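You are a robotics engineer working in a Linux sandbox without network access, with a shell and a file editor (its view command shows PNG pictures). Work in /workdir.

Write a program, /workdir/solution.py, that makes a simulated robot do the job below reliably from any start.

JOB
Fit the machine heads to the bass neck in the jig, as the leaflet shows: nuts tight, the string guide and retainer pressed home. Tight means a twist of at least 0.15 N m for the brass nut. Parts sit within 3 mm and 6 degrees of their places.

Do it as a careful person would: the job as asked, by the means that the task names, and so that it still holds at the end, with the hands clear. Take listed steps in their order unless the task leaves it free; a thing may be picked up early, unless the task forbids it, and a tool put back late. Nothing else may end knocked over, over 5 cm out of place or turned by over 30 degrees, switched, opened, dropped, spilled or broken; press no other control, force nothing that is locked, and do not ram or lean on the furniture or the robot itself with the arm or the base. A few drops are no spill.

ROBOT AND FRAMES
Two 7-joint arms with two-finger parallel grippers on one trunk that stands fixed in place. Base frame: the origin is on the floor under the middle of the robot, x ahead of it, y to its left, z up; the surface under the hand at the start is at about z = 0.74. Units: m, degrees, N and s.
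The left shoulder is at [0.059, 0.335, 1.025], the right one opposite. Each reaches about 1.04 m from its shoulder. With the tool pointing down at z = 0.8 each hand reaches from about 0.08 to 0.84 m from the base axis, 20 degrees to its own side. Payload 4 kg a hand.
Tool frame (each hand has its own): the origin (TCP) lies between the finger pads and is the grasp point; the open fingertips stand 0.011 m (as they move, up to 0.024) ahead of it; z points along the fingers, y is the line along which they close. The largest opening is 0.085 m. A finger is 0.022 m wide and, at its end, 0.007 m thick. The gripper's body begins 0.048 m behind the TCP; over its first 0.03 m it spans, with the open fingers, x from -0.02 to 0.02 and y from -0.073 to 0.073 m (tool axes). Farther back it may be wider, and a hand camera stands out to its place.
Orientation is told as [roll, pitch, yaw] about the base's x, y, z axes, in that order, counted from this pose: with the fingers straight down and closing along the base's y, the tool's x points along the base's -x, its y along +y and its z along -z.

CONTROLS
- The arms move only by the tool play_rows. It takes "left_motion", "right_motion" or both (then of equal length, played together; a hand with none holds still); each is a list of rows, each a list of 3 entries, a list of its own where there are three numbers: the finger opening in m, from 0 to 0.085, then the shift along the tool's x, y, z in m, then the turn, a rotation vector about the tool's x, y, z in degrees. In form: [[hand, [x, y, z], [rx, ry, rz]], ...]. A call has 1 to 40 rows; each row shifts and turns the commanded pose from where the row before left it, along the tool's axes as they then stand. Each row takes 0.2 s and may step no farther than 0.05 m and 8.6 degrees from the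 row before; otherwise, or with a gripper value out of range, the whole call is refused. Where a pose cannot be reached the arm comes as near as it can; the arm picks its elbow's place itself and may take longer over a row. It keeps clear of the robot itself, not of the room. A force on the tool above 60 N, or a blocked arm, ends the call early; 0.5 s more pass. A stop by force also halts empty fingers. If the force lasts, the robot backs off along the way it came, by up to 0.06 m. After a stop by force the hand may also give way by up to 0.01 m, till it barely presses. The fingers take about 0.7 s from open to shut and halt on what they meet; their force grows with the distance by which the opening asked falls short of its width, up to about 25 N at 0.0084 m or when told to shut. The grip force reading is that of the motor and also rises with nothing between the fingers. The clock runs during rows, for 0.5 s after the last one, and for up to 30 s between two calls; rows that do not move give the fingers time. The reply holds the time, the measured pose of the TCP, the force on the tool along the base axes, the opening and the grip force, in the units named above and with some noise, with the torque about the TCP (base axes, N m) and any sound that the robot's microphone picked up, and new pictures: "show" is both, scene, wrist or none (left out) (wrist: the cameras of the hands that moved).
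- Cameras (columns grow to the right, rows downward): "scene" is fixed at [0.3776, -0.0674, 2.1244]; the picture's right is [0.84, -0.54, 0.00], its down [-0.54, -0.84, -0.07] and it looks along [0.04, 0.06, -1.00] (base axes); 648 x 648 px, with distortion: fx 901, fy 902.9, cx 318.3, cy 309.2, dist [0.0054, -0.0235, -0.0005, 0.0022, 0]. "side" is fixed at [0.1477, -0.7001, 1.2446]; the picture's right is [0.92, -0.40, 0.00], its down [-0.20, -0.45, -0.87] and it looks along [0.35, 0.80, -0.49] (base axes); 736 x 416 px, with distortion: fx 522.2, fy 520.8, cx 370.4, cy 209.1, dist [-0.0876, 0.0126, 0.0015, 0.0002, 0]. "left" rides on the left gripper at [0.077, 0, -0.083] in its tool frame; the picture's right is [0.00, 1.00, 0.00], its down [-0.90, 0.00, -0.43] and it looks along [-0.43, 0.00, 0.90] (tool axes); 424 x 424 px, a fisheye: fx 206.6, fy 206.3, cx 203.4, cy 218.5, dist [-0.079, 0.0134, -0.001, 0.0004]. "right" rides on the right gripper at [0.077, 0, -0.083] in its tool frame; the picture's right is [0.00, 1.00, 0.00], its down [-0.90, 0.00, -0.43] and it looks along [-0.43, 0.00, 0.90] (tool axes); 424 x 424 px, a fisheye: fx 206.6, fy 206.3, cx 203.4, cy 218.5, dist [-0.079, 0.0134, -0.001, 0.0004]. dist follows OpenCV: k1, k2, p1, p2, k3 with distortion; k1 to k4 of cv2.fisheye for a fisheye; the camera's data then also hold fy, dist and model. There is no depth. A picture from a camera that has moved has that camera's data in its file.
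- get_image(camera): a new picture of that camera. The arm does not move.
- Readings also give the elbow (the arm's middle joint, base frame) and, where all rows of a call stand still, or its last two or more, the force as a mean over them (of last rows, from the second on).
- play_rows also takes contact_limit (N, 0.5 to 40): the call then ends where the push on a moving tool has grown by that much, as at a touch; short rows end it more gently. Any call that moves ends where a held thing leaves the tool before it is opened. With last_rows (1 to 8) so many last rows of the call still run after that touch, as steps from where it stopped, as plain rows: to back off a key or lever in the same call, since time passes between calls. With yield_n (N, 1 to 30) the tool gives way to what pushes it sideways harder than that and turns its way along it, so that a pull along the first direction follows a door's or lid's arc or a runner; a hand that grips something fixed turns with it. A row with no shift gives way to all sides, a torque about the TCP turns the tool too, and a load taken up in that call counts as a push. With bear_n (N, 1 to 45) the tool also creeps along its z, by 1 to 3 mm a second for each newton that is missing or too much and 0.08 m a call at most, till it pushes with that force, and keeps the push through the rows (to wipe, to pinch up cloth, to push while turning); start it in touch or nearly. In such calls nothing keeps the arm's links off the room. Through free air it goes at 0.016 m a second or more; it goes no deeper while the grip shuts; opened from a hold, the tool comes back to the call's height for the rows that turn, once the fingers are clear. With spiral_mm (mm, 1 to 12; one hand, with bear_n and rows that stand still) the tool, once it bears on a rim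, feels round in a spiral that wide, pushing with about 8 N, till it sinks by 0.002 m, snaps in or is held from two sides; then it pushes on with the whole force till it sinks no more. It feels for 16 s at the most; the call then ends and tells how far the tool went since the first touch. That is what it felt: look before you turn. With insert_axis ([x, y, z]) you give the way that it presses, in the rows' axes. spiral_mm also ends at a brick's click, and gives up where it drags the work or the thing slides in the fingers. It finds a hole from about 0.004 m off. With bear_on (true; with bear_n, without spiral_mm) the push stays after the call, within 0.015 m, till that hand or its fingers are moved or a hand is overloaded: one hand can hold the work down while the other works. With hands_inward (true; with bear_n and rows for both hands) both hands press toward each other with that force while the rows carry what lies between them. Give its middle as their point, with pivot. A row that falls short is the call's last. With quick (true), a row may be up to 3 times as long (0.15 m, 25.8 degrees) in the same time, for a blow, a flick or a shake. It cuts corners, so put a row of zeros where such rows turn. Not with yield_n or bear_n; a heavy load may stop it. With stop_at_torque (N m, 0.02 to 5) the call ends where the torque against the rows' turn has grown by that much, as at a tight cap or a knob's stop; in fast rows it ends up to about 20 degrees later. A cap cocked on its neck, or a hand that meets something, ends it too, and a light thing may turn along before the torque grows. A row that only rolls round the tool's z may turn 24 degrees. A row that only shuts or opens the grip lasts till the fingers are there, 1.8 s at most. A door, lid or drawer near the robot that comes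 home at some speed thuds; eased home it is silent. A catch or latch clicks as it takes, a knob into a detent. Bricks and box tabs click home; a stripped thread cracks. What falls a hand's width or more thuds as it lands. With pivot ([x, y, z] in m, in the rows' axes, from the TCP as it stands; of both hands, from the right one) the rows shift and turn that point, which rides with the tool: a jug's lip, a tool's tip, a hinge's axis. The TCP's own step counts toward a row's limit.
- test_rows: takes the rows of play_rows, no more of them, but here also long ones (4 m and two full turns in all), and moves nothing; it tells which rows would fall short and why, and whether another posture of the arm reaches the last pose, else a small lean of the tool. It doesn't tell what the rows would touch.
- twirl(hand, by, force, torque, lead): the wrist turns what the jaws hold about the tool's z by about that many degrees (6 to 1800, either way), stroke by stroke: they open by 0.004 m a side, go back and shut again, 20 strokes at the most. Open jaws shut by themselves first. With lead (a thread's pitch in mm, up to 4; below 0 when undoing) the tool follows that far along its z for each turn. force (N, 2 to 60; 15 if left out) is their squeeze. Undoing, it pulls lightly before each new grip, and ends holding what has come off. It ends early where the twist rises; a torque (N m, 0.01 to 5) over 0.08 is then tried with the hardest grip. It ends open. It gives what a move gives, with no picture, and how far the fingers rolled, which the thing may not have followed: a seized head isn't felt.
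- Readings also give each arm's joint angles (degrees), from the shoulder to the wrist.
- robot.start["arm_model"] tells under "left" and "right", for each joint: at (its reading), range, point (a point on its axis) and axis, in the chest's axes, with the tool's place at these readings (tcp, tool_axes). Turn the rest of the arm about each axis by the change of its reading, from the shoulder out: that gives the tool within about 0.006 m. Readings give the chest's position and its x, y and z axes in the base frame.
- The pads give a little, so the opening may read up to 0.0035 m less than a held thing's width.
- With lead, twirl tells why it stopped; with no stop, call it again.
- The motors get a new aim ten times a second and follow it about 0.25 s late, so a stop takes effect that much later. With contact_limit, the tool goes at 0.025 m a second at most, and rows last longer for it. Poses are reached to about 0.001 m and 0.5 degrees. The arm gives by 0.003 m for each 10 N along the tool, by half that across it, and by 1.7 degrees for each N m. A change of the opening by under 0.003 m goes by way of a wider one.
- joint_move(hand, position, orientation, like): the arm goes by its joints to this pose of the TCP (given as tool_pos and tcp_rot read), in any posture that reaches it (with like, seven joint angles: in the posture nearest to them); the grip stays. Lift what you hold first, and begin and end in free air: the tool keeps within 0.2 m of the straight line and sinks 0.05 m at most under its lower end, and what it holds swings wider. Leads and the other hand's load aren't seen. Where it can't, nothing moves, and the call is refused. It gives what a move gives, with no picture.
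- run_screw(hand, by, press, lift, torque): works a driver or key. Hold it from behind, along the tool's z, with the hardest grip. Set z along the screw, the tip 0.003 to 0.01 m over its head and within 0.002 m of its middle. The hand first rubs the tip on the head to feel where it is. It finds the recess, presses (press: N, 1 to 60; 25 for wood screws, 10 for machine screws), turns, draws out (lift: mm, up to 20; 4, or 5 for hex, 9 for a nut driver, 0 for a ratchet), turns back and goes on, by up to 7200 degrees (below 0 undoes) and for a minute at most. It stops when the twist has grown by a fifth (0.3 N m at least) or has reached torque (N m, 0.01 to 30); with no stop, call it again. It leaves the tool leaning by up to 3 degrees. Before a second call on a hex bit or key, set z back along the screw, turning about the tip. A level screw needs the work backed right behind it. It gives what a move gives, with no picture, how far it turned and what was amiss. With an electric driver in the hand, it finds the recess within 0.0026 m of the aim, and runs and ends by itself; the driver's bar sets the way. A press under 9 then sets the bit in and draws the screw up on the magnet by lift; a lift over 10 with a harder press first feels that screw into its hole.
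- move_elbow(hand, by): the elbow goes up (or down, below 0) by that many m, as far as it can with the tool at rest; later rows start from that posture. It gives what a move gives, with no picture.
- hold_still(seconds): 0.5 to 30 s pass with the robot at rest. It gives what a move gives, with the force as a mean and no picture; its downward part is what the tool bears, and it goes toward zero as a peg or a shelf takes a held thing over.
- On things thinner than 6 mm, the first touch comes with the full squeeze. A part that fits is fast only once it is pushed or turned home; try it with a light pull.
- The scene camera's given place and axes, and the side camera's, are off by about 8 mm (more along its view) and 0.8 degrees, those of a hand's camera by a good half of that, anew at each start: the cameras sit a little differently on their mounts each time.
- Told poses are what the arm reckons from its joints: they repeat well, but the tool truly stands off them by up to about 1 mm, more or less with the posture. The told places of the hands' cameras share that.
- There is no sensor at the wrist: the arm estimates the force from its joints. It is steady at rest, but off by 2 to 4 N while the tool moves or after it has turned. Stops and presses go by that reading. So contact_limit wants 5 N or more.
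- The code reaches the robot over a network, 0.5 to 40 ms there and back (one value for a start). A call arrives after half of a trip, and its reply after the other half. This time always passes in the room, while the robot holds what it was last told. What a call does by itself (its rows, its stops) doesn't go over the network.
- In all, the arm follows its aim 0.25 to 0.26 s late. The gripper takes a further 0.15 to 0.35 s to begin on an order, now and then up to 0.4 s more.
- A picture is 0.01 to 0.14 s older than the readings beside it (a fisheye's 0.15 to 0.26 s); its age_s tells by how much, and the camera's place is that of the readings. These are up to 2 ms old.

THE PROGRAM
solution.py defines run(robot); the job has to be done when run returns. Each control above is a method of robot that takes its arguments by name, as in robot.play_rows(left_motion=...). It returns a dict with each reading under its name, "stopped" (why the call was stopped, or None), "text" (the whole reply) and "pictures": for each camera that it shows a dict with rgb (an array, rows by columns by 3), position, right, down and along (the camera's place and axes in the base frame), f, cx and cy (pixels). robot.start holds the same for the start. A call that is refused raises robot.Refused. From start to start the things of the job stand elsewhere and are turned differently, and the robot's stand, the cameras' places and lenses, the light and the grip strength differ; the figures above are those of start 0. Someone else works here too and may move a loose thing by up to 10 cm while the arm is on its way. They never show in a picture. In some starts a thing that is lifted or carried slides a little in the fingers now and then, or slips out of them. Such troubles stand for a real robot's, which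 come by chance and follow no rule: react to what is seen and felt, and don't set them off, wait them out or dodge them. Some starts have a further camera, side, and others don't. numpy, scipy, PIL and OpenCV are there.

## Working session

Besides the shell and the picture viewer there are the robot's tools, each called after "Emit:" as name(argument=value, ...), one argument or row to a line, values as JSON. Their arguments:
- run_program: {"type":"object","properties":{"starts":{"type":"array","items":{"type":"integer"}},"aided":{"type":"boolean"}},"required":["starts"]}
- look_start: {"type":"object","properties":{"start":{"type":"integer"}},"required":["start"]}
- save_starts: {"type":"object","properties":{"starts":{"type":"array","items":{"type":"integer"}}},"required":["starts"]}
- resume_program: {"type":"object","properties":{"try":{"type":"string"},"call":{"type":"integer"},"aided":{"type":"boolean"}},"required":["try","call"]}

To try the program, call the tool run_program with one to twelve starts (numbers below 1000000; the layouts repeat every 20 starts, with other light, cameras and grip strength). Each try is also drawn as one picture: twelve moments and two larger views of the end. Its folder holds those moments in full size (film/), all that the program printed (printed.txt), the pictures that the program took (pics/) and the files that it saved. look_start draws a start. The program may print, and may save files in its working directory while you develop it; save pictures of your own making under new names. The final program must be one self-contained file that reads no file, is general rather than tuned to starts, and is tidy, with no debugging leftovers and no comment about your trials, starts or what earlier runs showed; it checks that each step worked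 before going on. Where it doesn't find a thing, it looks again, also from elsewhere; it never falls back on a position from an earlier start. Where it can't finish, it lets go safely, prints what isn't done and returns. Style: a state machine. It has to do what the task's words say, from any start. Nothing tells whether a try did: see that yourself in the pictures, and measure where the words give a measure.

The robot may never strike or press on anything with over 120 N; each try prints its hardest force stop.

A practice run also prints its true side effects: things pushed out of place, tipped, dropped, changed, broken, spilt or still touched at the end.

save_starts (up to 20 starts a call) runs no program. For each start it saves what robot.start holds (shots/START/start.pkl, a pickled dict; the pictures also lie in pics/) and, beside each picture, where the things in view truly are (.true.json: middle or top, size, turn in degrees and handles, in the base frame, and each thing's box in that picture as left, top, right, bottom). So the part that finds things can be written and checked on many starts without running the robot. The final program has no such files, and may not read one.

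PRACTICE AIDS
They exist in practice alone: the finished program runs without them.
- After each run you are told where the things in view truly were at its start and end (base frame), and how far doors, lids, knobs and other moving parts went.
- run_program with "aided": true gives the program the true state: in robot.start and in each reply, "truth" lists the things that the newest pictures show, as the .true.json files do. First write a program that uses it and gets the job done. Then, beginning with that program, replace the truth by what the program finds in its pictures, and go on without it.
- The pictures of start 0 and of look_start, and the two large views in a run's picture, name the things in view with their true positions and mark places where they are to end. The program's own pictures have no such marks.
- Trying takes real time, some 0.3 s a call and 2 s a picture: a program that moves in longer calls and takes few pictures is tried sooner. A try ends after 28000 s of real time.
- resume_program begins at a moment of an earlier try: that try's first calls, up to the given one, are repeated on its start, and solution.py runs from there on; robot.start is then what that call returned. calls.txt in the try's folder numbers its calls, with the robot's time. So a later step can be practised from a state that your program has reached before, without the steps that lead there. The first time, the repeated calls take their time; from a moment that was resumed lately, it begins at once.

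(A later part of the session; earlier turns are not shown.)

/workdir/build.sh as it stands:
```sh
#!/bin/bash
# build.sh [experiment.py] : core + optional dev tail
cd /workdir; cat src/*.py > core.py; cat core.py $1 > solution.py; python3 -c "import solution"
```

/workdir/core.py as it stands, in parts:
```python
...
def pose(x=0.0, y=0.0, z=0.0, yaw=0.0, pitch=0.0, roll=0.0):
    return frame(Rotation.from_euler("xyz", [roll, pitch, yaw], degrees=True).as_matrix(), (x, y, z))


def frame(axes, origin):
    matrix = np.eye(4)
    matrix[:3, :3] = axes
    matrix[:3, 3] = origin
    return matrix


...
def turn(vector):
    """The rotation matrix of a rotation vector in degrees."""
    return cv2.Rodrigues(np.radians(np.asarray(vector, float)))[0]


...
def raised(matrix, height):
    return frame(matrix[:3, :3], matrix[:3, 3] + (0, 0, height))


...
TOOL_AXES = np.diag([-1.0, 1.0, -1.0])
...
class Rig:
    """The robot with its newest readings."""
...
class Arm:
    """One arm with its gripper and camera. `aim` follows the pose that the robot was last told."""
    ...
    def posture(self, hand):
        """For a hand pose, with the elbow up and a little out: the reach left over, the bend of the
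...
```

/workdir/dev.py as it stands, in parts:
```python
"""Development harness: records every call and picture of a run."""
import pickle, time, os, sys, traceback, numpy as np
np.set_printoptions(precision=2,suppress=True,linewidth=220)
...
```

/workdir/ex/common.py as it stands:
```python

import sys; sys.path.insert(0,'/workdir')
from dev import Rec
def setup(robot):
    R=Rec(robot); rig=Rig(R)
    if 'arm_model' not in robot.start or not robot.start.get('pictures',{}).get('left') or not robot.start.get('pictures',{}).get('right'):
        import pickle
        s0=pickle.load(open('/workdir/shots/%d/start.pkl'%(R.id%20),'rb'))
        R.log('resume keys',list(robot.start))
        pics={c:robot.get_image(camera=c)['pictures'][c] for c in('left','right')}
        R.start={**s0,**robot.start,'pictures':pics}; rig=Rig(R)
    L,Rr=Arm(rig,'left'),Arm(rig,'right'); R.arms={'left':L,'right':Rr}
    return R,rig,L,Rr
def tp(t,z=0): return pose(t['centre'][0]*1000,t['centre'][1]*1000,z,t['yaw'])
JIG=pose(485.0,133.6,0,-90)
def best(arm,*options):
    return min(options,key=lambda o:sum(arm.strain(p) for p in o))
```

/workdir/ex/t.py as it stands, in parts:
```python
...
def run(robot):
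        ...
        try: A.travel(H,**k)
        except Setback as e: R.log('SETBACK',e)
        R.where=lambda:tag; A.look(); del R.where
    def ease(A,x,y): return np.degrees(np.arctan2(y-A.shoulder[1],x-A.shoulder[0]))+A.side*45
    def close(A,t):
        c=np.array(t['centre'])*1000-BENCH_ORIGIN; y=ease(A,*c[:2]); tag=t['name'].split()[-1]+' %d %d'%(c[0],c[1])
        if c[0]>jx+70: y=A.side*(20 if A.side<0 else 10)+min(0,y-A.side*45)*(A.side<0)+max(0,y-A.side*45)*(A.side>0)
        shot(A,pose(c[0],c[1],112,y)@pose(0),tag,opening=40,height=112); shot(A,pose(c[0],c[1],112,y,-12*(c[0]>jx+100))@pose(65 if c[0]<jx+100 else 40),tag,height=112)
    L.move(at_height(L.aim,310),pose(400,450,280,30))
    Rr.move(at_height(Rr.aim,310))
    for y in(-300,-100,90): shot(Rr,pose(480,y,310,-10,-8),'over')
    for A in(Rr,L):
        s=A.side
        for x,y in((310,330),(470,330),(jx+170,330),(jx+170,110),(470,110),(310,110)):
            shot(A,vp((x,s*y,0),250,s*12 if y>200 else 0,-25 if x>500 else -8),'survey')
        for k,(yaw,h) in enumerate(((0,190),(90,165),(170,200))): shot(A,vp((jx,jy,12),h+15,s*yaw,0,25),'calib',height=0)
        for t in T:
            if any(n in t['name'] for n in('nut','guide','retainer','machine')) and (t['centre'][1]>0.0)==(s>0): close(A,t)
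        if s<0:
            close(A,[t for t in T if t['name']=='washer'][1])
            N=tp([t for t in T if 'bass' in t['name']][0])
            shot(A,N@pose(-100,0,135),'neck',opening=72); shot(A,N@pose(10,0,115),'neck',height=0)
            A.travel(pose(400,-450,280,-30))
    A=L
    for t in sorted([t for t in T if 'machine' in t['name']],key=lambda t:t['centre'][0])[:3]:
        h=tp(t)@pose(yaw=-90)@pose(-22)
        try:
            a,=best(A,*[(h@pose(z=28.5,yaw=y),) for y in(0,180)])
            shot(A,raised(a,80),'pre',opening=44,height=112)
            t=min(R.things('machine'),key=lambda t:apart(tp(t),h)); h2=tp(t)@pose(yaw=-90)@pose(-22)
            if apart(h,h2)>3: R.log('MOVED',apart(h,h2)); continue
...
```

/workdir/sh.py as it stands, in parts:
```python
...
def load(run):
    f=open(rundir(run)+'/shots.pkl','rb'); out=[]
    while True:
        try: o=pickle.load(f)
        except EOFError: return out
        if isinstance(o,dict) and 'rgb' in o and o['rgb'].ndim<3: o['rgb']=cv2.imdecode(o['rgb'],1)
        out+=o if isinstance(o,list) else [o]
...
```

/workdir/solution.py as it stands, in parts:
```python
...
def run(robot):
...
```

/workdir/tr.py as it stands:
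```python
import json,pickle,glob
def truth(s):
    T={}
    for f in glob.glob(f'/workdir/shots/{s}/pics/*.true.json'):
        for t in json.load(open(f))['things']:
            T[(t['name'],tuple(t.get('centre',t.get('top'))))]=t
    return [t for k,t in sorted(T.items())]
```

Emit:
run_program(
  starts=[104,105,106,107,110,111,112,113,115,117,118,119],
  aided=true,
)

```text
start 104: the program crashed; ended at 6 s after 4 calls; force stops 0; side effects: none; picture: runs/013_start104/film.png
truly, at the start (base frame, m): machine head middle [0.626, 0.258, 0.77], turned -8.0 degrees; machine head middle [0.366, 0.298, 0.77], turned 24.0 degrees; machine head middle [0.397, 0.21, 0.77], turned 94.0 degrees; machine head middle [0.502, 0.153, 0.77], turned -38.0 degrees; bass neck middle [0.292, -0.154, 0.774], turned -90.0 degrees; washer middle [0.558, -0.134, 0.758], turned -93.0 degrees; washer middle [0.555, -0.188, 0.758], turned -93.0 degrees; washer middle [0.552, -0.241, 0.758], turned -93.0 degrees; washer middle [0.549, -0.295, 0.758], turned -93.0 degrees; brass nut middle [0.52, -0.08, 0.744], turned 104.0 degrees; brass nut middle [0.227, -0.095, 0.744], turned -142.0 degrees; brass nut middle [0.372, 0.038, 0.75], turned 164.0 degrees; brass nut middle [0.464, -0.153, 0.751], turned -136.0 degrees; white string guide middle [0.304, 0.132, 0.745], turned 33.0 degrees; black string retainer middle [0.44, -0.397, 0.75], turned 145.0 degrees; red patch plug middle [0.41, 0.362, 0.747], turned -90.0 degrees
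truly, at the end (base frame, m): machine head middle [0.626, 0.258, 0.77], turned -8.0 degrees; machine head middle [0.366, 0.298, 0.77], turned 24.0 degrees; machine head middle [0.397, 0.21, 0.77], turned 94.0 degrees; machine head middle [0.502, 0.153, 0.77], turned -38.0 degrees; bass neck middle [0.292, -0.154, 0.774], turned -90.0 degrees; washer middle [0.558, -0.134, 0.758], turned -93.0 degrees; washer middle [0.555, -0.188, 0.758], turned -93.0 degrees; washer middle [0.552, -0.241, 0.758], turned -93.0 degrees; washer middle [0.549, -0.295, 0.758], turned -93.0 degrees; brass nut middle [0.52, -0.08, 0.744], turned 104.0 degrees; brass nut middle [0.227, -0.095, 0.744], turned -142.0 degrees; brass nut middle [0.372, 0.038, 0.75], turned 164.0 degrees; brass nut middle [0.464, -0.153, 0.751], turned -136.0 degrees; white string guide middle [0.304, 0.132, 0.745], turned 33.0 degrees; black string retainer middle [0.44, -0.397, 0.75], turned 145.0 degrees; black power plug middle [0.412, 0.444, 0.746], turned -90.0 degrees
Traceback (most recent call last):
  File "solution.py", line 438, in run
    for y in(-300,-100,90): shot(Rr,pose(480,y,310,-10,-8),'over')
                            ~~~~^^^^^^^^^^^^^^^^^^^^^^^^^^^^^^^^^^
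  File "solution.py", line 430, in shot
    R.where=lambda:tag; A.look(); del R.where
                        ~~~~~~^^
  File "solution.py", line 400, in look
    picture = self.rig.call("get_image", camera=self.name)["pictures"][self.name]
              ~~~~~~~~~~~~~^^^^^^^^^^^^^^^^^^^^^^^^^^^^^^^
  File "solution.py", line 236, in call
    reply = getattr(self.robot, control)(**arguments)
  File "/workdir/dev.py", line 24, in call
    p['rgb']=cv2.imencode('.png',p['rgb'],[cv2.IMWRITE_PNG_COMPRESSION,1])[1]; pickle.dump(p,s.f); s.f.flush(); s.log(f'  #{s.n} PIC {s.np} {c} {w}'); s.np+=1
             ^^^
NameError: name 'cv2' is not defined

start 105: the program crashed; ended at 6 s after 4 calls; force stops 0; side effects: none; picture: runs/013_start105/film.png
truly, at the start (base frame, m): machine head middle [0.404, 0.277, 0.77], turned 65.0 degrees; machine head middle [0.523, 0.383, 0.77], turned -108.0 degrees; machine head middle [0.559, 0.204, 0.77], turned -121.0 degrees; machine head middle [0.62, 0.312, 0.77], turned -100.0 degrees; bass neck middle [0.338, -0.059, 0.774], turned -85.0 degrees; washer middle [0.606, -0.02, 0.758], turned -90.0 degrees; washer middle [0.606, -0.074, 0.758], turned -90.0 degrees; washer middle [0.606, -0.128, 0.758], turned -90.0 degrees; washer middle [0.606, -0.182, 0.758], turned -90.0 degrees; brass nut middle [0.437, -0.004, 0.744], turned -69.0 degrees; brass nut middle [0.503, -0.038, 0.756], turned -23.0 degrees; brass nut middle [0.536, 0.126, 0.756], turned 67.0 degrees; brass nut middle [0.45, -0.247, 0.744], turned 144.0 degrees; white string guide middle [0.475, 0.301, 0.745], turned 158.0 degrees; black string retainer middle [0.442, -0.171, 0.75], turned -77.0 degrees; green parts board middle [0.585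, -0.14, 0.748], turned -90.0 degrees
truly, at the end (base frame, m): machine head middle [0.404, 0.277, 0.77], turned 65.0 degrees; machine head middle [0.523, 0.383, 0.77], turned -108.0 degrees; machine head middle [0.559, 0.204, 0.77], turned -121.0 degrees; machine head middle [0.62, 0.312, 0.77], turned -100.0 degrees; bass neck middle [0.338, -0.059, 0.774], turned -85.0 degrees; washer middle [0.606, -0.02, 0.758], turned -90.0 degrees; washer middle [0.606, -0.074, 0.758], turned -90.0 degrees; washer middle [0.606, -0.128, 0.758], turned -90.0 degrees; washer middle [0.606, -0.182, 0.758], turned -90.0 degrees; brass nut middle [0.437, -0.004, 0.744], turned -69.0 degrees; brass nut middle [0.503, -0.038, 0.756], turned -23.0 degrees; brass nut middle [0.536, 0.126, 0.756], turned 67.0 degrees; brass nut middle [0.45, -0.247, 0.744], turned 144.0 degrees; white string guide middle [0.475, 0.301, 0.745], turned 158.0 degrees; black string retainer middle [0.442, -0.171, 0.75], turned -77.0 degrees; red patch plug middle [0.46, 0.462, 0.747], turned -90.0 degrees
Traceback (most recent call last):
  File "solution.py", line 438, in run
    for y in(-300,-100,90): shot(Rr,pose(480,y,310,-10,-8),'over')
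                            ~~~~^^^^^^^^^^^^^^^^^^^^^^^^^^^^^^^^^^
  File "solution.py", line 430, in shot
    R.where=lambda:tag; A.look(); del R.where
                        ~~~~~~^^
  File "solution.py", line 400, in look
    picture = self.rig.call("get_image", camera=self.name)["pictures"][self.name]
              ~~~~~~~~~~~~~^^^^^^^^^^^^^^^^^^^^^^^^^^^^^^^
  File "solution.py", line 236, in call
    reply = getattr(self.robot, control)(**arguments)
  File "/workdir/dev.py", line 24, in call
    p['rgb']=cv2.imencode('.png',p['rgb'],[cv2.IMWRITE_PNG_COMPRESSION,1])[1]; pickle.dump(p,s.f); s.f.flush(); s.log(f'  #{s.n} PIC {s.np} {c} {w}'); s.np+=1
             ^^^
NameError: name 'cv2' is not defined

start 106: the program crashed; ended at 6 s after 4 calls; force stops 0; side effects: none; picture: runs/013_start106/film.png
truly, at the start (base frame, m): machine head middle [0.699, 0.033, 0.77], turned 158.0 degrees; machine head middle [0.421, 0.195, 0.77], turned 109.0 degrees; machine head middle [0.685, 0.171, 0.77], turned 171.0 degrees; machine head middle [0.598, 0.208, 0.77], turned -8.0 degrees; bass neck middle [0.401, -0.167, 0.774], turned -92.0 degrees; washer middle [0.706, -0.12, 0.758], turned -90.0 degrees; washer middle [0.706, -0.174, 0.758], turned -90.0 degrees; washer middle [0.706, -0.228, 0.758], turned -90.0 degrees; washer middle [0.706, -0.282, 0.758], turned -90.0 degrees; brass nut middle [0.49, -0.259, 0.744], turned -168.0 degrees; brass nut middle [0.611, -0.376, 0.744], turned 80.0 degrees; brass nut middle [0.615, -0.077, 0.75], turned 92.0 degrees; brass nut middle [0.601, -0.193, 0.756], turned 98.0 degrees; white string guide middle [0.772, 0.288, 0.745], turned -59.0 degrees; black string retainer middle [0.554, -0.341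, 0.75], turned 58.0 degrees; green parts board middle [0.685, -0.24, 0.748], turned -90.0 degrees
truly, at the end (base frame, m): machine head middle [0.699, 0.033, 0.77], turned 158.0 degrees; machine head middle [0.421, 0.195, 0.77], turned 109.0 degrees; machine head middle [0.685, 0.171, 0.77], turned 171.0 degrees; machine head middle [0.598, 0.208, 0.77], turned -8.0 degrees; bass neck middle [0.401, -0.167, 0.774], turned -92.0 degrees; washer middle [0.706, -0.12, 0.758], turned -90.0 degrees; washer middle [0.706, -0.174, 0.758], turned -90.0 degrees; washer middle [0.706, -0.228, 0.758], turned -90.0 degrees; washer middle [0.706, -0.282, 0.758], turned -90.0 degrees; brass nut middle [0.49, -0.259, 0.744], turned -168.0 degrees; brass nut middle [0.611, -0.376, 0.744], turned 80.0 degrees; brass nut middle [0.615, -0.077, 0.75], turned 92.0 degrees; brass nut middle [0.601, -0.193, 0.756], turned 98.0 degrees; white string guide middle [0.772, 0.288, 0.745], turned -59.0 degrees; black string retainer middle [0.554, -0.341, 0.75], turned 58.0 degrees; black power lead middle [0.465, 0.465, 0.742]
Traceback (most recent call last):
  File "solution.py", line 438, in run
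    for y in(-300,-100,90): shot(Rr,pose(480,y,310,-10,-8),'over')
                            ~~~~^^^^^^^^^^^^^^^^^^^^^^^^^^^^^^^^^^
  File "solution.py", line 430, in shot
    R.where=lambda:tag; A.look(); del R.where
                        ~~~~~~^^
  File "solution.py", line 400, in look
    picture = self.rig.call("get_image", camera=self.name)["pictures"][self.name]
              ~~~~~~~~~~~~~^^^^^^^^^^^^^^^^^^^^^^^^^^^^^^^
  File "solution.py", line 236, in call
    reply = getattr(self.robot, control)(**arguments)
  File "/workdir/dev.py", line 24, in call
    p['rgb']=cv2.imencode('.png',p['rgb'],[cv2.IMWRITE_PNG_COMPRESSION,1])[1]; pickle.dump(p,s.f); s.f.flush(); s.log(f'  #{s.n} PIC {s.np} {c} {w}'); s.np+=1
             ^^^
NameError: name 'cv2' is not defined

start 107: the program crashed; ended at 6 s after 4 calls; force stops 0; side effects: none; picture: runs/013_start107/film.png
truly, at the start (base frame, m): machine head middle [0.35, 0.308, 0.77], turned -68.0 degrees; machine head middle [0.352, 0.116, 0.77], turned -7.0 degrees; machine head middle [0.554, 0.126, 0.77], turned 18.0 degrees; machine head middle [0.459, 0.193, 0.77], turned 128.0 degrees; bass neck middle [0.276, -0.208, 0.774], turned -92.0 degrees; washer middle [0.556, -0.12, 0.758], turned -90.0 degrees; washer middle [0.556, -0.174, 0.758], turned -90.0 degrees; washer middle [0.556, -0.228, 0.758], turned -90.0 degrees; washer middle [0.556, -0.282, 0.758], turned -90.0 degrees; brass nut middle [0.487, -0.264, 0.749], turned 116.0 degrees; brass nut middle [0.452, -0.031, 0.756], turned -160.0 degrees; brass nut middle [0.405, -0.154, 0.75], turned 42.0 degrees; brass nut middle [0.496, 0.024, 0.751], turned -110.0 degrees; white string guide middle [0.682, 0.146, 0.745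], turned 163.0 degrees; black string retainer middle [0.396, -0.335, 0.75], turned -148.0 degrees; neck leaflet middle [0.693, -0.175, 0.873], turned -90.0 degrees
truly, at the end (base frame, m): machine head middle [0.35, 0.308, 0.77], turned -68.0 degrees; machine head middle [0.352, 0.116, 0.77], turned -7.0 degrees; machine head middle [0.554, 0.126, 0.77], turned 18.0 degrees; machine head middle [0.459, 0.193, 0.77], turned 128.0 degrees; bass neck middle [0.276, -0.208, 0.774], turned -92.0 degrees; washer middle [0.556, -0.12, 0.758], turned -90.0 degrees; washer middle [0.556, -0.174, 0.758], turned -90.0 degrees; washer middle [0.556, -0.228, 0.758], turned -90.0 degrees; washer middle [0.556, -0.282, 0.758], turned -90.0 degrees; brass nut middle [0.487, -0.264, 0.749], turned 116.0 degrees; brass nut middle [0.452, -0.031, 0.756], turned -160.0 degrees; brass nut middle [0.405, -0.154, 0.75], turned 42.0 degrees; brass nut middle [0.496, 0.024, 0.751], turned -110.0 degrees; white string guide middle [0.682, 0.146, 0.745], turned 163.0 degrees; black string retainer middle [0.396, -0.335, 0.75], turned -148.0 degrees; black power plug middle [0.412, 0.444, 0.746], turned -90.0 degrees
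Traceback (most recent call last):
  File "solution.py", line 438, in run
    for y in(-300,-100,90): shot(Rr,pose(480,y,310,-10,-8),'over')
                            ~~~~^^^^^^^^^^^^^^^^^^^^^^^^^^^^^^^^^^
  File "solution.py", line 430, in shot
    R.where=lambda:tag; A.look(); del R.where
                        ~~~~~~^^
  File "solution.py", line 400, in look
    picture = self.rig.call("get_image", camera=self.name)["pictures"][self.name]
              ~~~~~~~~~~~~~^^^^^^^^^^^^^^^^^^^^^^^^^^^^^^^
  File "solution.py", line 236, in call
    reply = getattr(self.robot, control)(**arguments)
  File "/workdir/dev.py", line 24, in call
    p['rgb']=cv2.imencode('.png',p['rgb'],[cv2.IMWRITE_PNG_COMPRESSION,1])[1]; pickle.dump(p,s.f); s.f.flush(); s.log(f'  #{s.n} PIC {s.np} {c} {w}'); s.np+=1
             ^^^
NameError: name 'cv2' is not defined

start 110: the program crashed; ended at 6 s after 4 calls; force stops 0; side effects: none; picture: runs/013_start110/film.png
truly, at the start (base frame, m): machine head middle [0.541, 0.155, 0.77], turned -156.0 degrees; machine head middle [0.495, 0.311, 0.77], turned 85.0 degrees; machine head middle [0.686, 0.277, 0.77], turned 174.0 degrees; machine head middle [0.392, 0.261, 0.77], turned -36.0 degrees; bass neck middle [0.254, -0.106, 0.774], turned -89.0 degrees; washer middle [0.556, -0.07, 0.758], turned -90.0 degrees; washer middle [0.556, -0.124, 0.758], turned -90.0 degrees; washer middle [0.556, -0.178, 0.758], turned -90.0 degrees; washer middle [0.556, -0.232, 0.758], turned -90.0 degrees; brass nut middle [0.331, -0.341, 0.744], turned -107.0 degrees; brass nut middle [0.645, -0.291, 0.744], turned 131.0 degrees; brass nut middle [0.333, -0.048, 0.744], turned 25.0 degrees; brass nut middle [0.485, -0.108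, 0.749], turned 61.0 degrees; white string guide middle [0.529, 0.03, 0.745], turned 143.0 degrees; black string retainer middle [0.382, -0.337, 0.75], turned -72.0 degrees; green parts board middle [0.535, -0.19, 0.748], turned -90.0 degrees
truly, at the end (base frame, m): machine head middle [0.541, 0.155, 0.77], turned -156.0 degrees; machine head middle [0.495, 0.311, 0.77], turned 85.0 degrees; machine head middle [0.686, 0.277, 0.77], turned 174.0 degrees; machine head middle [0.392, 0.261, 0.77], turned -36.0 degrees; bass neck middle [0.254, -0.106, 0.774], turned -89.0 degrees; washer middle [0.556, -0.07, 0.758], turned -90.0 degrees; washer middle [0.556, -0.124, 0.758], turned -90.0 degrees; washer middle [0.556, -0.178, 0.758], turned -90.0 degrees; washer middle [0.556, -0.232, 0.758], turned -90.0 degrees; brass nut middle [0.331, -0.341, 0.744], turned -107.0 degrees; brass nut middle [0.645, -0.291, 0.744], turned 131.0 degrees; brass nut middle [0.333, -0.048, 0.744], turned 25.0 degrees; brass nut middle [0.485, -0.108, 0.749], turned 61.0 degrees; white string guide middle [0.529, 0.03, 0.745], turned 143.0 degrees; black string retainer middle [0.382, -0.337, 0.75], turned -72.0 degrees; red patch plug middle [0.41, 0.454, 0.747], turned -90.0 degrees
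Traceback (most recent call last):
  File "solution.py", line 438, in run
    for y in(-300,-100,90): shot(Rr,pose(480,y,310,-10,-8),'over')
                            ~~~~^^^^^^^^^^^^^^^^^^^^^^^^^^^^^^^^^^
  File "solution.py", line 430, in shot
    R.where=lambda:tag; A.look(); del R.where
                        ~~~~~~^^
  File "solution.py", line 400, in look
    picture = self.rig.call("get_image", camera=self.name)["pictures"][self.name]
              ~~~~~~~~~~~~~^^^^^^^^^^^^^^^^^^^^^^^^^^^^^^^
  File "solution.py", line 236, in call
    reply = getattr(self.robot, control)(**arguments)
  File "/workdir/dev.py", line 24, in call
    p['rgb']=cv2.imencode('.png',p['rgb'],[cv2.IMWRITE_PNG_COMPRESSION,1])[1]; pickle.dump(p,s.f); s.f.flush(); s.log(f'  #{s.n} PIC {s.np} {c} {w}'); s.np+=1
             ^^^
NameError: name 'cv2' is not defined

start 111: the program crashed; ended at 5 s after 4 calls; force stops 0; side effects: none; picture: runs/013_start111/film.png
truly, at the start (base frame, m): machine head middle [0.318, 0.091, 0.77], turned -180.0 degrees; machine head middle [0.398, 0.151, 0.77], turned 83.0 degrees; machine head middle [0.557, 0.192, 0.77], turned -89.0 degrees; machine head middle [0.425, 0.242, 0.77], turned -29.0 degrees; bass neck middle [0.392, -0.149, 0.774], turned -90.0 degrees; washer middle [0.636, -0.145, 0.758], turned -91.0 degrees; washer middle [0.636, -0.199, 0.758], turned -91.0 degrees; washer middle [0.635, -0.253, 0.758], turned -91.0 degrees; washer middle [0.634, -0.307, 0.758], turned -91.0 degrees; brass nut middle [0.636, -0.048, 0.744], turned 69.0 degrees; brass nut middle [0.707, -0.353, 0.744], turned -18.0 degrees; brass nut middle [0.468, -0.161, 0.744], turned 94.0 degrees; brass nut middle [0.527, -0.148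, 0.756], turned -52.0 degrees; white string guide middle [0.635, 0.092, 0.745], turned -58.0 degrees; black string retainer middle [0.477, -0.312, 0.75], turned 89.0 degrees; red patch plug middle [0.51, 0.362, 0.747], turned -90.0 degrees
truly, at the end (base frame, m): machine head middle [0.318, 0.091, 0.77], turned -180.0 degrees; machine head middle [0.398, 0.151, 0.77], turned 83.0 degrees; machine head middle [0.557, 0.192, 0.77], turned -89.0 degrees; machine head middle [0.425, 0.242, 0.77], turned -29.0 degrees; bass neck middle [0.392, -0.149, 0.774], turned -90.0 degrees; washer middle [0.636, -0.145, 0.758], turned -91.0 degrees; washer middle [0.636, -0.199, 0.758], turned -91.0 degrees; washer middle [0.635, -0.253, 0.758], turned -91.0 degrees; washer middle [0.634, -0.307, 0.758], turned -91.0 degrees; brass nut middle [0.636, -0.048, 0.744], turned 69.0 degrees; brass nut middle [0.707, -0.353, 0.744], turned -18.0 degrees; brass nut middle [0.468, -0.161, 0.744], turned 94.0 degrees; brass nut middle [0.527, -0.148, 0.756], turned -52.0 degrees; white string guide middle [0.635, 0.092, 0.745], turned -58.0 degrees; black string retainer middle [0.477, -0.312, 0.75], turned 89.0 degrees; black power lead middle [0.415, 0.465, 0.742]
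Traceback (most recent call last):
  File "solution.py", line 438, in run
    for y in(-300,-100,90): shot(Rr,pose(480,y,310,-10,-8),'over')
                            ~~~~^^^^^^^^^^^^^^^^^^^^^^^^^^^^^^^^^^
  File "solution.py", line 430, in shot
    R.where=lambda:tag; A.look(); del R.where
                        ~~~~~~^^
  File "solution.py", line 400, in look
    picture = self.rig.call("get_image", camera=self.name)["pictures"][self.name]
              ~~~~~~~~~~~~~^^^^^^^^^^^^^^^^^^^^^^^^^^^^^^^
  File "solution.py", line 236, in call
    reply = getattr(self.robot, control)(**arguments)
  File "/workdir/dev.py", line 24, in call
    p['rgb']=cv2.imencode('.png',p['rgb'],[cv2.IMWRITE_PNG_COMPRESSION,1])[1]; pickle.dump(p,s.f); s.f.flush(); s.log(f'  #{s.n} PIC {s.np} {c} {w}'); s.np+=1
             ^^^
NameError: name 'cv2' is not defined

start 112: the program crashed; ended at 14 s after 5 calls; force stops 0; side effects: none; picture: runs/013_start112/film.png
truly, at the start (base frame, m): machine head middle [0.482, 0.248, 0.77], turned -171.0 degrees; machine head middle [0.396, 0.252, 0.77], turned -44.0 degrees; machine head middle [0.641, 0.136, 0.77], turned 170.0 degrees; machine head middle [0.387, 0.354, 0.77], turned -124.0 degrees; bass neck middle [0.352, -0.085, 0.774], turned -91.0 degrees; washer middle [0.655, -0.059, 0.758], turned -95.0 degrees; washer middle [0.65, -0.113, 0.758], turned -95.0 degrees; washer middle [0.646, -0.167, 0.758], turned -95.0 degrees; washer middle [0.641, -0.221, 0.758], turned -95.0 degrees; brass nut middle [0.575, 0.252, 0.744], turned -149.0 degrees; brass nut middle [0.645, 0.268, 0.744], turned -81.0 degrees; brass nut middle [0.463, 0.035, 0.744], turned -52.0 degrees; brass nut middle [0.53, -0.104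, 0.756], turned -65.0 degrees; white string guide middle [0.617, 0.033, 0.745], turned -22.0 degrees; black string retainer middle [0.459, -0.045, 0.75], turned 177.0 degrees; green parts board middle [0.624, -0.177, 0.748], turned -95.0 degrees
truly, at the end (base frame, m): machine head middle [0.482, 0.248, 0.77], turned -171.0 degrees; machine head middle [0.396, 0.252, 0.77], turned -44.0 degrees; machine head middle [0.641, 0.136, 0.77], turned 170.0 degrees; machine head middle [0.387, 0.354, 0.77], turned -124.0 degrees; bass neck middle [0.352, -0.085, 0.774], turned -91.0 degrees; washer middle [0.655, -0.059, 0.758], turned -95.0 degrees; washer middle [0.65, -0.113, 0.758], turned -95.0 degrees; washer middle [0.646, -0.167, 0.758], turned -95.0 degrees; washer middle [0.641, -0.221, 0.758], turned -95.0 degrees; brass nut middle [0.575, 0.252, 0.744], turned -149.0 degrees; brass nut middle [0.645, 0.268, 0.744], turned -81.0 degrees; brass nut middle [0.463, 0.035, 0.744], turned -52.0 degrees; brass nut middle [0.53, -0.104, 0.756], turned -65.0 degrees; white string guide middle [0.617, 0.033, 0.745], turned -22.0 degrees; black string retainer middle [0.459, -0.045, 0.75], turned 177.0 degrees; red patch lead middle [0.408, 0.483, 0.743]
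Traceback (most recent call last):
  File "solution.py", line 438, in run
    for y in(-300,-100,90): shot(Rr,pose(480,y,310,-10,-8),'over')
                            ~~~~^^^^^^^^^^^^^^^^^^^^^^^^^^^^^^^^^^
  File "solution.py", line 430, in shot
    R.where=lambda:tag; A.look(); del R.where
                        ~~~~~~^^
  File "solution.py", line 400, in look
    picture = self.rig.call("get_image", camera=self.name)["pictures"][self.name]
              ~~~~~~~~~~~~~^^^^^^^^^^^^^^^^^^^^^^^^^^^^^^^
  File "solution.py", line 236, in call
    reply = getattr(self.robot, control)(**arguments)
  File "/workdir/dev.py", line 24, in call
    p['rgb']=cv2.imencode('.png',p['rgb'],[cv2.IMWRITE_PNG_COMPRESSION,1])[1]; pickle.dump(p,s.f); s.f.flush(); s.log(f'  #{s.n} PIC {s.np} {c} {w}'); s.np+=1
             ^^^
NameError: name 'cv2' is not defined

start 113: the program crashed; ended at 6 s after 4 calls; force stops 0; side effects: none; picture: runs/013_start113/film.png
truly, at the start (base frame, m): machine head middle [0.688, 0.311, 0.77], turned -19.0 degrees; machine head middle [0.362, 0.221, 0.77], turned -155.0 degrees; machine head middle [0.656, 0.123, 0.77], turned 171.0 degrees; machine head middle [0.551, 0.282, 0.77], turned 141.0 degrees; bass neck middle [0.358, -0.089, 0.774], turned -87.0 degrees; washer middle [0.656, -0.02, 0.758], turned -90.0 degrees; washer middle [0.656, -0.074, 0.758], turned -90.0 degrees; washer middle [0.656, -0.128, 0.758], turned -90.0 degrees; washer middle [0.656, -0.182, 0.758], turned -90.0 degrees; brass nut middle [0.598, 0.045, 0.744], turned 75.0 degrees; brass nut middle [0.668, -0.266, 0.754], turned 145.0 degrees; brass nut middle [0.513, 0.101, 0.756], turned 28.0 degrees; brass nut middle [0.477, -0.054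, 0.744], turned 17.0 degrees; white string guide middle [0.782, 0.317, 0.745], turned -30.0 degrees; black string retainer middle [0.484, -0.16, 0.75], turned 120.0 degrees; green parts board middle [0.635, -0.14, 0.748], turned -90.0 degrees
truly, at the end (base frame, m): machine head middle [0.688, 0.311, 0.77], turned -19.0 degrees; machine head middle [0.362, 0.221, 0.77], turned -155.0 degrees; machine head middle [0.656, 0.123, 0.77], turned 171.0 degrees; machine head middle [0.551, 0.282, 0.77], turned 141.0 degrees; bass neck middle [0.358, -0.089, 0.774], turned -87.0 degrees; washer middle [0.656, -0.02, 0.758], turned -90.0 degrees; washer middle [0.656, -0.074, 0.758], turned -90.0 degrees; washer middle [0.656, -0.128, 0.758], turned -90.0 degrees; washer middle [0.656, -0.182, 0.758], turned -90.0 degrees; brass nut middle [0.598, 0.045, 0.744], turned 75.0 degrees; brass nut middle [0.668, -0.266, 0.754], turned 145.0 degrees; brass nut middle [0.513, 0.101, 0.756], turned 28.0 degrees; brass nut middle [0.477, -0.054, 0.744], turned 17.0 degrees; white string guide middle [0.782, 0.317, 0.745], turned -30.0 degrees; black string retainer middle [0.484, -0.16, 0.75], turned 120.0 degrees; red patch lead middle [0.408, 0.483, 0.743]
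Traceback (most recent call last):
  File "solution.py", line 438, in run
    for y in(-300,-100,90): shot(Rr,pose(480,y,310,-10,-8),'over')
                            ~~~~^^^^^^^^^^^^^^^^^^^^^^^^^^^^^^^^^^
  File "solution.py", line 430, in shot
    R.where=lambda:tag; A.look(); del R.where
                        ~~~~~~^^
  File "solution.py", line 400, in look
    picture = self.rig.call("get_image", camera=self.name)["pictures"][self.name]
              ~~~~~~~~~~~~~^^^^^^^^^^^^^^^^^^^^^^^^^^^^^^^
  File "solution.py", line 236, in call
    reply = getattr(self.robot, control)(**arguments)
  File "/workdir/dev.py", line 24, in call
    p['rgb']=cv2.imencode('.png',p['rgb'],[cv2.IMWRITE_PNG_COMPRESSION,1])[1]; pickle.dump(p,s.f); s.f.flush(); s.log(f'  #{s.n} PIC {s.np} {c} {w}'); s.np+=1
             ^^^
NameError: name 'cv2' is not defined

start 115: the program crashed; ended at 6 s after 4 calls; force stops 0; side effects: none; picture: runs/013_start115/film.png
truly, at the start (base frame, m): machine head middle [0.457, 0.294, 0.77], turned 9.0 degrees; machine head middle [0.543, 0.21, 0.77], turned 127.0 degrees; machine head middle [0.277, 0.195, 0.77], turned -139.0 degrees; machine head middle [0.29, 0.313, 0.77], turned -143.0 degrees; bass neck middle [0.288, -0.173, 0.774], turned -85.0 degrees; washer middle [0.556, -0.09, 0.758], turned -95.0 degrees; washer middle [0.551, -0.144, 0.758], turned -95.0 degrees; washer middle [0.546, -0.197, 0.758], turned -95.0 degrees; washer middle [0.541, -0.251, 0.758], turned -95.0 degrees; brass nut middle [0.575, 0.038, 0.744], turned -2.0 degrees; brass nut middle [0.407, -0.011, 0.751], turned -103.0 degrees; brass nut middle [0.523, 0.028, 0.744], turned -147.0 degrees; brass nut middle [0.494, -0.238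, 0.754], turned -115.0 degrees; white string guide middle [0.7, 0.247, 0.745], turned -161.0 degrees; black string retainer middle [0.381, -0.278, 0.75], turned 153.0 degrees; green parts board middle [0.524, -0.207, 0.748], turned -95.0 degrees
truly, at the end (base frame, m): machine head middle [0.457, 0.294, 0.77], turned 9.0 degrees; machine head middle [0.543, 0.21, 0.77], turned 127.0 degrees; machine head middle [0.277, 0.195, 0.77], turned -139.0 degrees; machine head middle [0.29, 0.313, 0.77], turned -143.0 degrees; bass neck middle [0.288, -0.173, 0.774], turned -85.0 degrees; washer middle [0.556, -0.09, 0.758], turned -95.0 degrees; washer middle [0.551, -0.144, 0.758], turned -95.0 degrees; washer middle [0.546, -0.197, 0.758], turned -95.0 degrees; washer middle [0.541, -0.251, 0.758], turned -95.0 degrees; brass nut middle [0.575, 0.038, 0.744], turned -2.0 degrees; brass nut middle [0.407, -0.011, 0.751], turned -103.0 degrees; brass nut middle [0.523, 0.028, 0.744], turned -147.0 degrees; brass nut middle [0.494, -0.238, 0.754], turned -115.0 degrees; white string guide middle [0.7, 0.247, 0.745], turned -161.0 degrees; black string retainer middle [0.381, -0.278, 0.75], turned 153.0 degrees; red patch plug middle [0.41, 0.454, 0.747], turned -90.0 degrees
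Traceback (most recent call last):
  File "solution.py", line 438, in run
    for y in(-300,-100,90): shot(Rr,pose(480,y,310,-10,-8),'over')
                            ~~~~^^^^^^^^^^^^^^^^^^^^^^^^^^^^^^^^^^
  File "solution.py", line 430, in shot
    R.where=lambda:tag; A.look(); del R.where
                        ~~~~~~^^
  File "solution.py", line 400, in look
    picture = self.rig.call("get_image", camera=self.name)["pictures"][self.name]
              ~~~~~~~~~~~~~^^^^^^^^^^^^^^^^^^^^^^^^^^^^^^^
  File "solution.py", line 236, in call
    reply = getattr(self.robot, control)(**arguments)
  File "/workdir/dev.py", line 24, in call
    p['rgb']=cv2.imencode('.png',p['rgb'],[cv2.IMWRITE_PNG_COMPRESSION,1])[1]; pickle.dump(p,s.f); s.f.flush(); s.log(f'  #{s.n} PIC {s.np} {c} {w}'); s.np+=1
             ^^^
NameError: name 'cv2' is not defined

start 117: the program crashed; ended at 6 s after 4 calls; force stops 0; side effects: none; picture: runs/013_start117/film.png
truly, at the start (base frame, m): machine head middle [0.764, 0.324, 0.77], turned 37.0 degrees; machine head middle [0.561, 0.349, 0.77], turned -10.0 degrees; machine head middle [0.68, 0.175, 0.77], turned 62.0 degrees; machine head middle [0.432, 0.277, 0.77], turned 171.0 degrees; bass neck middle [0.421, -0.064, 0.774], turned -90.0 degrees; washer middle [0.701, -0.049, 0.758], turned -91.0 degrees; washer middle [0.7, -0.103, 0.758], turned -91.0 degrees; washer middle [0.699, -0.157, 0.758], turned -91.0 degrees; washer middle [0.699, -0.211, 0.758], turned -91.0 degrees; brass nut middle [0.612, 0.006, 0.751], turned 75.0 degrees; brass nut middle [0.705, -0.306, 0.754], turned 102.0 degrees; brass nut middle [0.59, -0.069, 0.756], turned 32.0 degrees; brass nut middle [0.505, -0.308, 0.744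], turned 71.0 degrees; white string guide middle [0.496, 0.352, 0.745], turned -22.0 degrees; black string retainer middle [0.526, -0.101, 0.75], turned -178.0 degrees; cork neck cradle middle [0.421, -0.063, 0.751], turned -90.0 degrees
truly, at the end (base frame, m): machine head middle [0.764, 0.324, 0.77], turned 37.0 degrees; machine head middle [0.561, 0.349, 0.77], turned -10.0 degrees; machine head middle [0.68, 0.175, 0.77], turned 62.0 degrees; machine head middle [0.432, 0.277, 0.77], turned 171.0 degrees; bass neck middle [0.421, -0.064, 0.774], turned -90.0 degrees; washer middle [0.701, -0.049, 0.758], turned -91.0 degrees; washer middle [0.7, -0.103, 0.758], turned -91.0 degrees; washer middle [0.699, -0.157, 0.758], turned -91.0 degrees; washer middle [0.699, -0.211, 0.758], turned -91.0 degrees; brass nut middle [0.612, 0.006, 0.751], turned 75.0 degrees; brass nut middle [0.705, -0.306, 0.754], turned 102.0 degrees; brass nut middle [0.59, -0.069, 0.756], turned 32.0 degrees; brass nut middle [0.505, -0.308, 0.744], turned 71.0 degrees; white string guide middle [0.496, 0.352, 0.745], turned -22.0 degrees; black string retainer middle [0.526, -0.101, 0.75], turned -178.0 degrees; red patch lead middle [0.458, 0.483, 0.743]
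Traceback (most recent call last):
  File "solution.py", line 438, in run
    for y in(-300,-100,90): shot(Rr,pose(480,y,310,-10,-8),'over')
                            ~~~~^^^^^^^^^^^^^^^^^^^^^^^^^^^^^^^^^^
  File "solution.py", line 430, in shot
    R.where=lambda:tag; A.look(); del R.where
                        ~~~~~~^^
  File "solution.py", line 400, in look
    picture = self.rig.call("get_image", camera=self.name)["pictures"][self.name]
              ~~~~~~~~~~~~~^^^^^^^^^^^^^^^^^^^^^^^^^^^^^^^
  File "solution.py", line 236, in call
    reply = getattr(self.robot, control)(**arguments)
  File "/workdir/dev.py", line 24, in call
    p['rgb']=cv2.imencode('.png',p['rgb'],[cv2.IMWRITE_PNG_COMPRESSION,1])[1]; pickle.dump(p,s.f); s.f.flush(); s.log(f'  #{s.n} PIC {s.np} {c} {w}'); s.np+=1
             ^^^
NameError: name 'cv2' is not defined

start 118: the program crashed; ended at 6 s after 4 calls; force stops 0; side effects: none; picture: runs/013_start118/film.png
truly, at the start (base frame, m): machine head middle [0.552, 0.096, 0.77], turned -154.0 degrees; machine head middle [0.448, 0.056, 0.77], turned 130.0 degrees; machine head middle [0.591, 0.205, 0.77], turned -94.0 degrees; machine head middle [0.683, -0.029, 0.77], turned -19.0 degrees; bass neck middle [0.411, -0.262, 0.774], turned -87.0 degrees; washer middle [0.706, -0.17, 0.758], turned -90.0 degrees; washer middle [0.706, -0.224, 0.758], turned -90.0 degrees; washer middle [0.706, -0.278, 0.758], turned -90.0 degrees; washer middle [0.706, -0.332, 0.758], turned -90.0 degrees; brass nut middle [0.666, -0.472, 0.744], turned -145.0 degrees; brass nut middle [0.612, -0.198, 0.751], turned 175.0 degrees; brass nut middle [0.558, -0.439, 0.744], turned 109.0 degrees; brass nut middle [0.502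, -0.206, 0.744], turned 151.0 degrees; white string guide middle [0.682, 0.163, 0.745], turned -95.0 degrees; black string retainer middle [0.518, -0.301, 0.75], turned -37.0 degrees; cork neck cradle middle [0.411, -0.261, 0.751], turned -87.0 degrees
truly, at the end (base frame, m): machine head middle [0.552, 0.096, 0.77], turned -154.0 degrees; machine head middle [0.448, 0.056, 0.77], turned 130.0 degrees; machine head middle [0.591, 0.205, 0.77], turned -94.0 degrees; machine head middle [0.683, -0.029, 0.77], turned -19.0 degrees; bass neck middle [0.411, -0.262, 0.774], turned -87.0 degrees; washer middle [0.706, -0.17, 0.758], turned -90.0 degrees; washer middle [0.706, -0.224, 0.758], turned -90.0 degrees; washer middle [0.706, -0.278, 0.758], turned -90.0 degrees; washer middle [0.706, -0.332, 0.758], turned -90.0 degrees; brass nut middle [0.666, -0.472, 0.744], turned -145.0 degrees; brass nut middle [0.612, -0.198, 0.751], turned 175.0 degrees; brass nut middle [0.558, -0.439, 0.744], turned 109.0 degrees; brass nut middle [0.502, -0.206, 0.744], turned 151.0 degrees; white string guide middle [0.682, 0.163, 0.745], turned -95.0 degrees; black string retainer middle [0.518, -0.301, 0.75], turned -37.0 degrees; black power lead middle [0.465, 0.415, 0.742]
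Traceback (most recent call last):
  File "solution.py", line 438, in run
    for y in(-300,-100,90): shot(Rr,pose(480,y,310,-10,-8),'over')
                            ~~~~^^^^^^^^^^^^^^^^^^^^^^^^^^^^^^^^^^
  File "solution.py", line 430, in shot
    R.where=lambda:tag; A.look(); del R.where
                        ~~~~~~^^
  File "solution.py", line 400, in look
    picture = self.rig.call("get_image", camera=self.name)["pictures"][self.name]
              ~~~~~~~~~~~~~^^^^^^^^^^^^^^^^^^^^^^^^^^^^^^^
  File "solution.py", line 236, in call
    reply = getattr(self.robot, control)(**arguments)
  File "/workdir/dev.py", line 24, in call
    p['rgb']=cv2.imencode('.png',p['rgb'],[cv2.IMWRITE_PNG_COMPRESSION,1])[1]; pickle.dump(p,s.f); s.f.flush(); s.log(f'  #{s.n} PIC {s.np} {c} {w}'); s.np+=1
             ^^^
NameError: name 'cv2' is not defined

start 119: the program crashed; ended at 6 s after 4 calls; force stops 0; side effects: none; picture: runs/013_start119/film.png
truly, at the start (base frame, m): machine head middle [0.347, 0.329, 0.77], turned 125.0 degrees; machine head middle [0.308, 0.211, 0.77], turned 154.0 degrees; machine head middle [0.518, 0.262, 0.77], turned -89.0 degrees; machine head middle [0.425, 0.242, 0.77], turned -146.0 degrees; bass neck middle [0.293, -0.15, 0.774], turned -103.0 degrees; washer middle [0.556, -0.02, 0.758], turned -90.0 degrees; washer middle [0.556, -0.074, 0.758], turned -90.0 degrees; washer middle [0.556, -0.128, 0.758], turned -90.0 degrees; washer middle [0.556, -0.182, 0.758], turned -90.0 degrees; brass nut middle [0.485, -0.261, 0.75], turned 98.0 degrees; brass nut middle [0.624, -0.323, 0.744], turned 64.0 degrees; brass nut middle [0.426, 0.04, 0.756], turned 16.0 degrees; brass nut middle [0.469, -0.13,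 0.744], turned -57.0 degrees; white string guide middle [0.522, 0.037, 0.745], turned 138.0 degrees; black string retainer middle [0.471, -0.051, 0.75], turned -47.0 degrees; green parts board middle [0.535, -0.14, 0.748], turned -90.0 degrees
truly, at the end (base frame, m): machine head middle [0.347, 0.329, 0.77], turned 125.0 degrees; machine head middle [0.308, 0.211, 0.77], turned 154.0 degrees; machine head middle [0.518, 0.262, 0.77], turned -89.0 degrees; machine head middle [0.425, 0.242, 0.77], turned -146.0 degrees; bass neck middle [0.293, -0.15, 0.774], turned -103.0 degrees; washer middle [0.556, -0.02, 0.758], turned -90.0 degrees; washer middle [0.556, -0.074, 0.758], turned -90.0 degrees; washer middle [0.556, -0.128, 0.758], turned -90.0 degrees; washer middle [0.556, -0.182, 0.758], turned -90.0 degrees; brass nut middle [0.485, -0.261, 0.75], turned 98.0 degrees; brass nut middle [0.624, -0.323, 0.744], turned 64.0 degrees; brass nut middle [0.426, 0.04, 0.756], turned 16.0 degrees; brass nut middle [0.469, -0.13, 0.744], turned -57.0 degrees; white string guide middle [0.522, 0.037, 0.745], turned 138.0 degrees; black string retainer middle [0.471, -0.051, 0.75], turned -47.0 degrees; red patch plug middle [0.41, 0.462, 0.747], turned -90.0 degrees
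Traceback (most recent call last):
  File "solution.py", line 438, in run
    for y in(-300,-100,90): shot(Rr,pose(480,y,310,-10,-8),'over')
                            ~~~~^^^^^^^^^^^^^^^^^^^^^^^^^^^^^^^^^^
  File "solution.py", line 430, in shot
    R.where=lambda:tag; A.look(); del R.where
                        ~~~~~~^^
  File "solution.py", line 400, in look
    picture = self.rig.call("get_image", camera=self.name)["pictures"][self.name]
              ~~~~~~~~~~~~~^^^^^^^^^^^^^^^^^^^^^^^^^^^^^^^
  File "solution.py", line 236, in call
    reply = getattr(self.robot, control)(**arguments)
  File "/workdir/dev.py", line 24, in call
    p['rgb']=cv2.imencode('.png',p['rgb'],[cv2.IMWRITE_PNG_COMPRESSION,1])[1]; pickle.dump(p,s.f); s.f.flush(); s.log(f'  #{s.n} PIC {s.np} {c} {w}'); s.np+=1
             ^^^
NameError: name 'cv2' is not defined
```

```bash
cd /workdir; sed -i 's/^import pickle, time/import cv2, pickle, time/' dev.py; cut -c1-220 runs/013_start112/log.txt; python3 -c "
import pickle; p=pickle.load(open('shots/12/start.pkl','rb')); print({k:v for k,v in p.items() if 'pos' in k or 'angles' in k})"; rm -rf runs/013_*
cat > smoke.py <<'E'
"""Bare kinematic mock, for catching slips of the pen before a real run."""
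import sys,os,pickle,runpy,numpy as np
from core import *
from tr import truth
class Mock:
    class Refused(Exception): pass
    def __init__(s,k):
        s.start=pickle.load(open(f'/workdir/shots/{k}/start.pkl','rb')); s.start['truth']=truth(k); s.r=dict(s.start); s.r['stopped']=None
    def play_rows(s,**k):
        for h in('left','right'):
            if h+'_motion' not in k: continue
            ro,pi,ya=s.r[h+'_tcp_rot']; H=pose(*np.multiply(s.r[h+'_tool_pos'],1000),ya,pi,ro)
            for w,d,t in k[h+'_motion']:
                assert np.linalg.norm(d)<=.05 and np.linalg.norm(t)<=(24 if abs(t[0])+abs(t[1])<1e-6 else 8.6) and 0<=w<=.085
                H=H@frame(turn(TOOL_AXES@t),TOOL_AXES@d*1000); s.r['clock']+=.2
            s.r['clock']+=.5; s.r[h+'_tool_pos']=list(H[:3,3]/1000); s.r[h+'_tcp_rot']=list(Rotation.from_matrix(H[:3,:3]).as_euler('xyz',degrees=True)); s.r[h+'_grip_width']=w
            s.r[h+'_joint angles']=[0]*6+[180-Arm(Rig(s),h).posture(raised(H,-740))[2]]
        return {**s.r,'pictures':{}}
    def get_image(s,camera): return {**s.r,'pictures':{camera:s.start['pictures'][camera]}}
if __name__=='__main__':
  for k in map(int,sys.argv[1:]):
    d=f'/tmp/mock_start{k}'; os.makedirs(d,exist_ok=True); os.chdir(d); m=Mock(k)
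    runpy.run_path('/workdir/solution.py')['run'](m); print(k,'ok',m.r['clock'],[l[:60] for l in open('log.txt') if l.startswith(('SKIP','SETB'))])
E
python3 smoke.py 12 13 17 18
```

```text
  #1 9s l move [40] p[410.1, 442.2, 284.0] r[0.0, -0.1, 62.0] F[0.2, -0.2, 2.5] M[0.02, -0.31, 0.0] w85.1/0.0 q[-6, 10, 14, 100, -2, 70, 139]
  #2 10s l move [6] p[399.6, 450.0, 281.1] r[-0.2, 0.0, 29.9] F[-1.5, 0.5, 1.9] M[-0.07, -0.27, -0.01] w85.1/0.0 q[-11, 9, 11, 102, -2, 70, 172]
  #3 11s r move [3] p[535.4, -91.8, 310.3] r[0.0, -0.2, 0.0] F[0.4, 0.6, -0.5] M[-0.01, 0.07, -0.1] w85.1/0.1 q[10, 35, -33, 63, 18, 87, 141]
  #4 14s r shot/travel/move [10] p[479.9, -300.3, 310.1] r[0.0, -7.7, -9.9] F[1.3, -0.3, -1.6] M[0.13, 0.31, 0.04] w85.1/0.1 q[-20, 13, -32, 94, 10, 68, 156]
{'left_tool_pos': [0.4779, 0.2589, 1.0551], 'left_joint angles': [-28.5, 25.8, -58.5, 84.5, 22.0, 82.0, 149.5], 'right_tool_pos': [0.4618, -0.5841, 1.0377], 'right_joint angles': [-7.3, 26.1, 40.1, 79.3, -16.7, 80.5, -132.8], 'chest position': [0.0001, -0.0001, 1.0248]}
12 ok 161.89999999999966 []
13 ok 156.69999999999987 ['SKIP calib (np.float64(2.1520644517603387), np.float64(97.87', 'SKIP guide 782 317 (np.float64(-1.6255240640106194), np.floa']
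17 ok 165.19999999999948 ['SKIP calib (np.float64(-32.90529615950231), np.float64(101.9']
18 ok 162.69999999999962 []
```

```bash
cd /workdir; sed -i 's/pose(400,450,280,30)/pose(400,450,280,60)/; s/pose(400,-450,280,-30)/pose(400,-450,280,-60)/; s/s\*12 if y>200/s*20 if y>200/' ex/e13.py; cat ex/common.py ex/e13.py > ex/t.py; ./build.sh ex/t.py; python3 smoke.py 4
```

```text
4 ok 163.49999999999955 []
```

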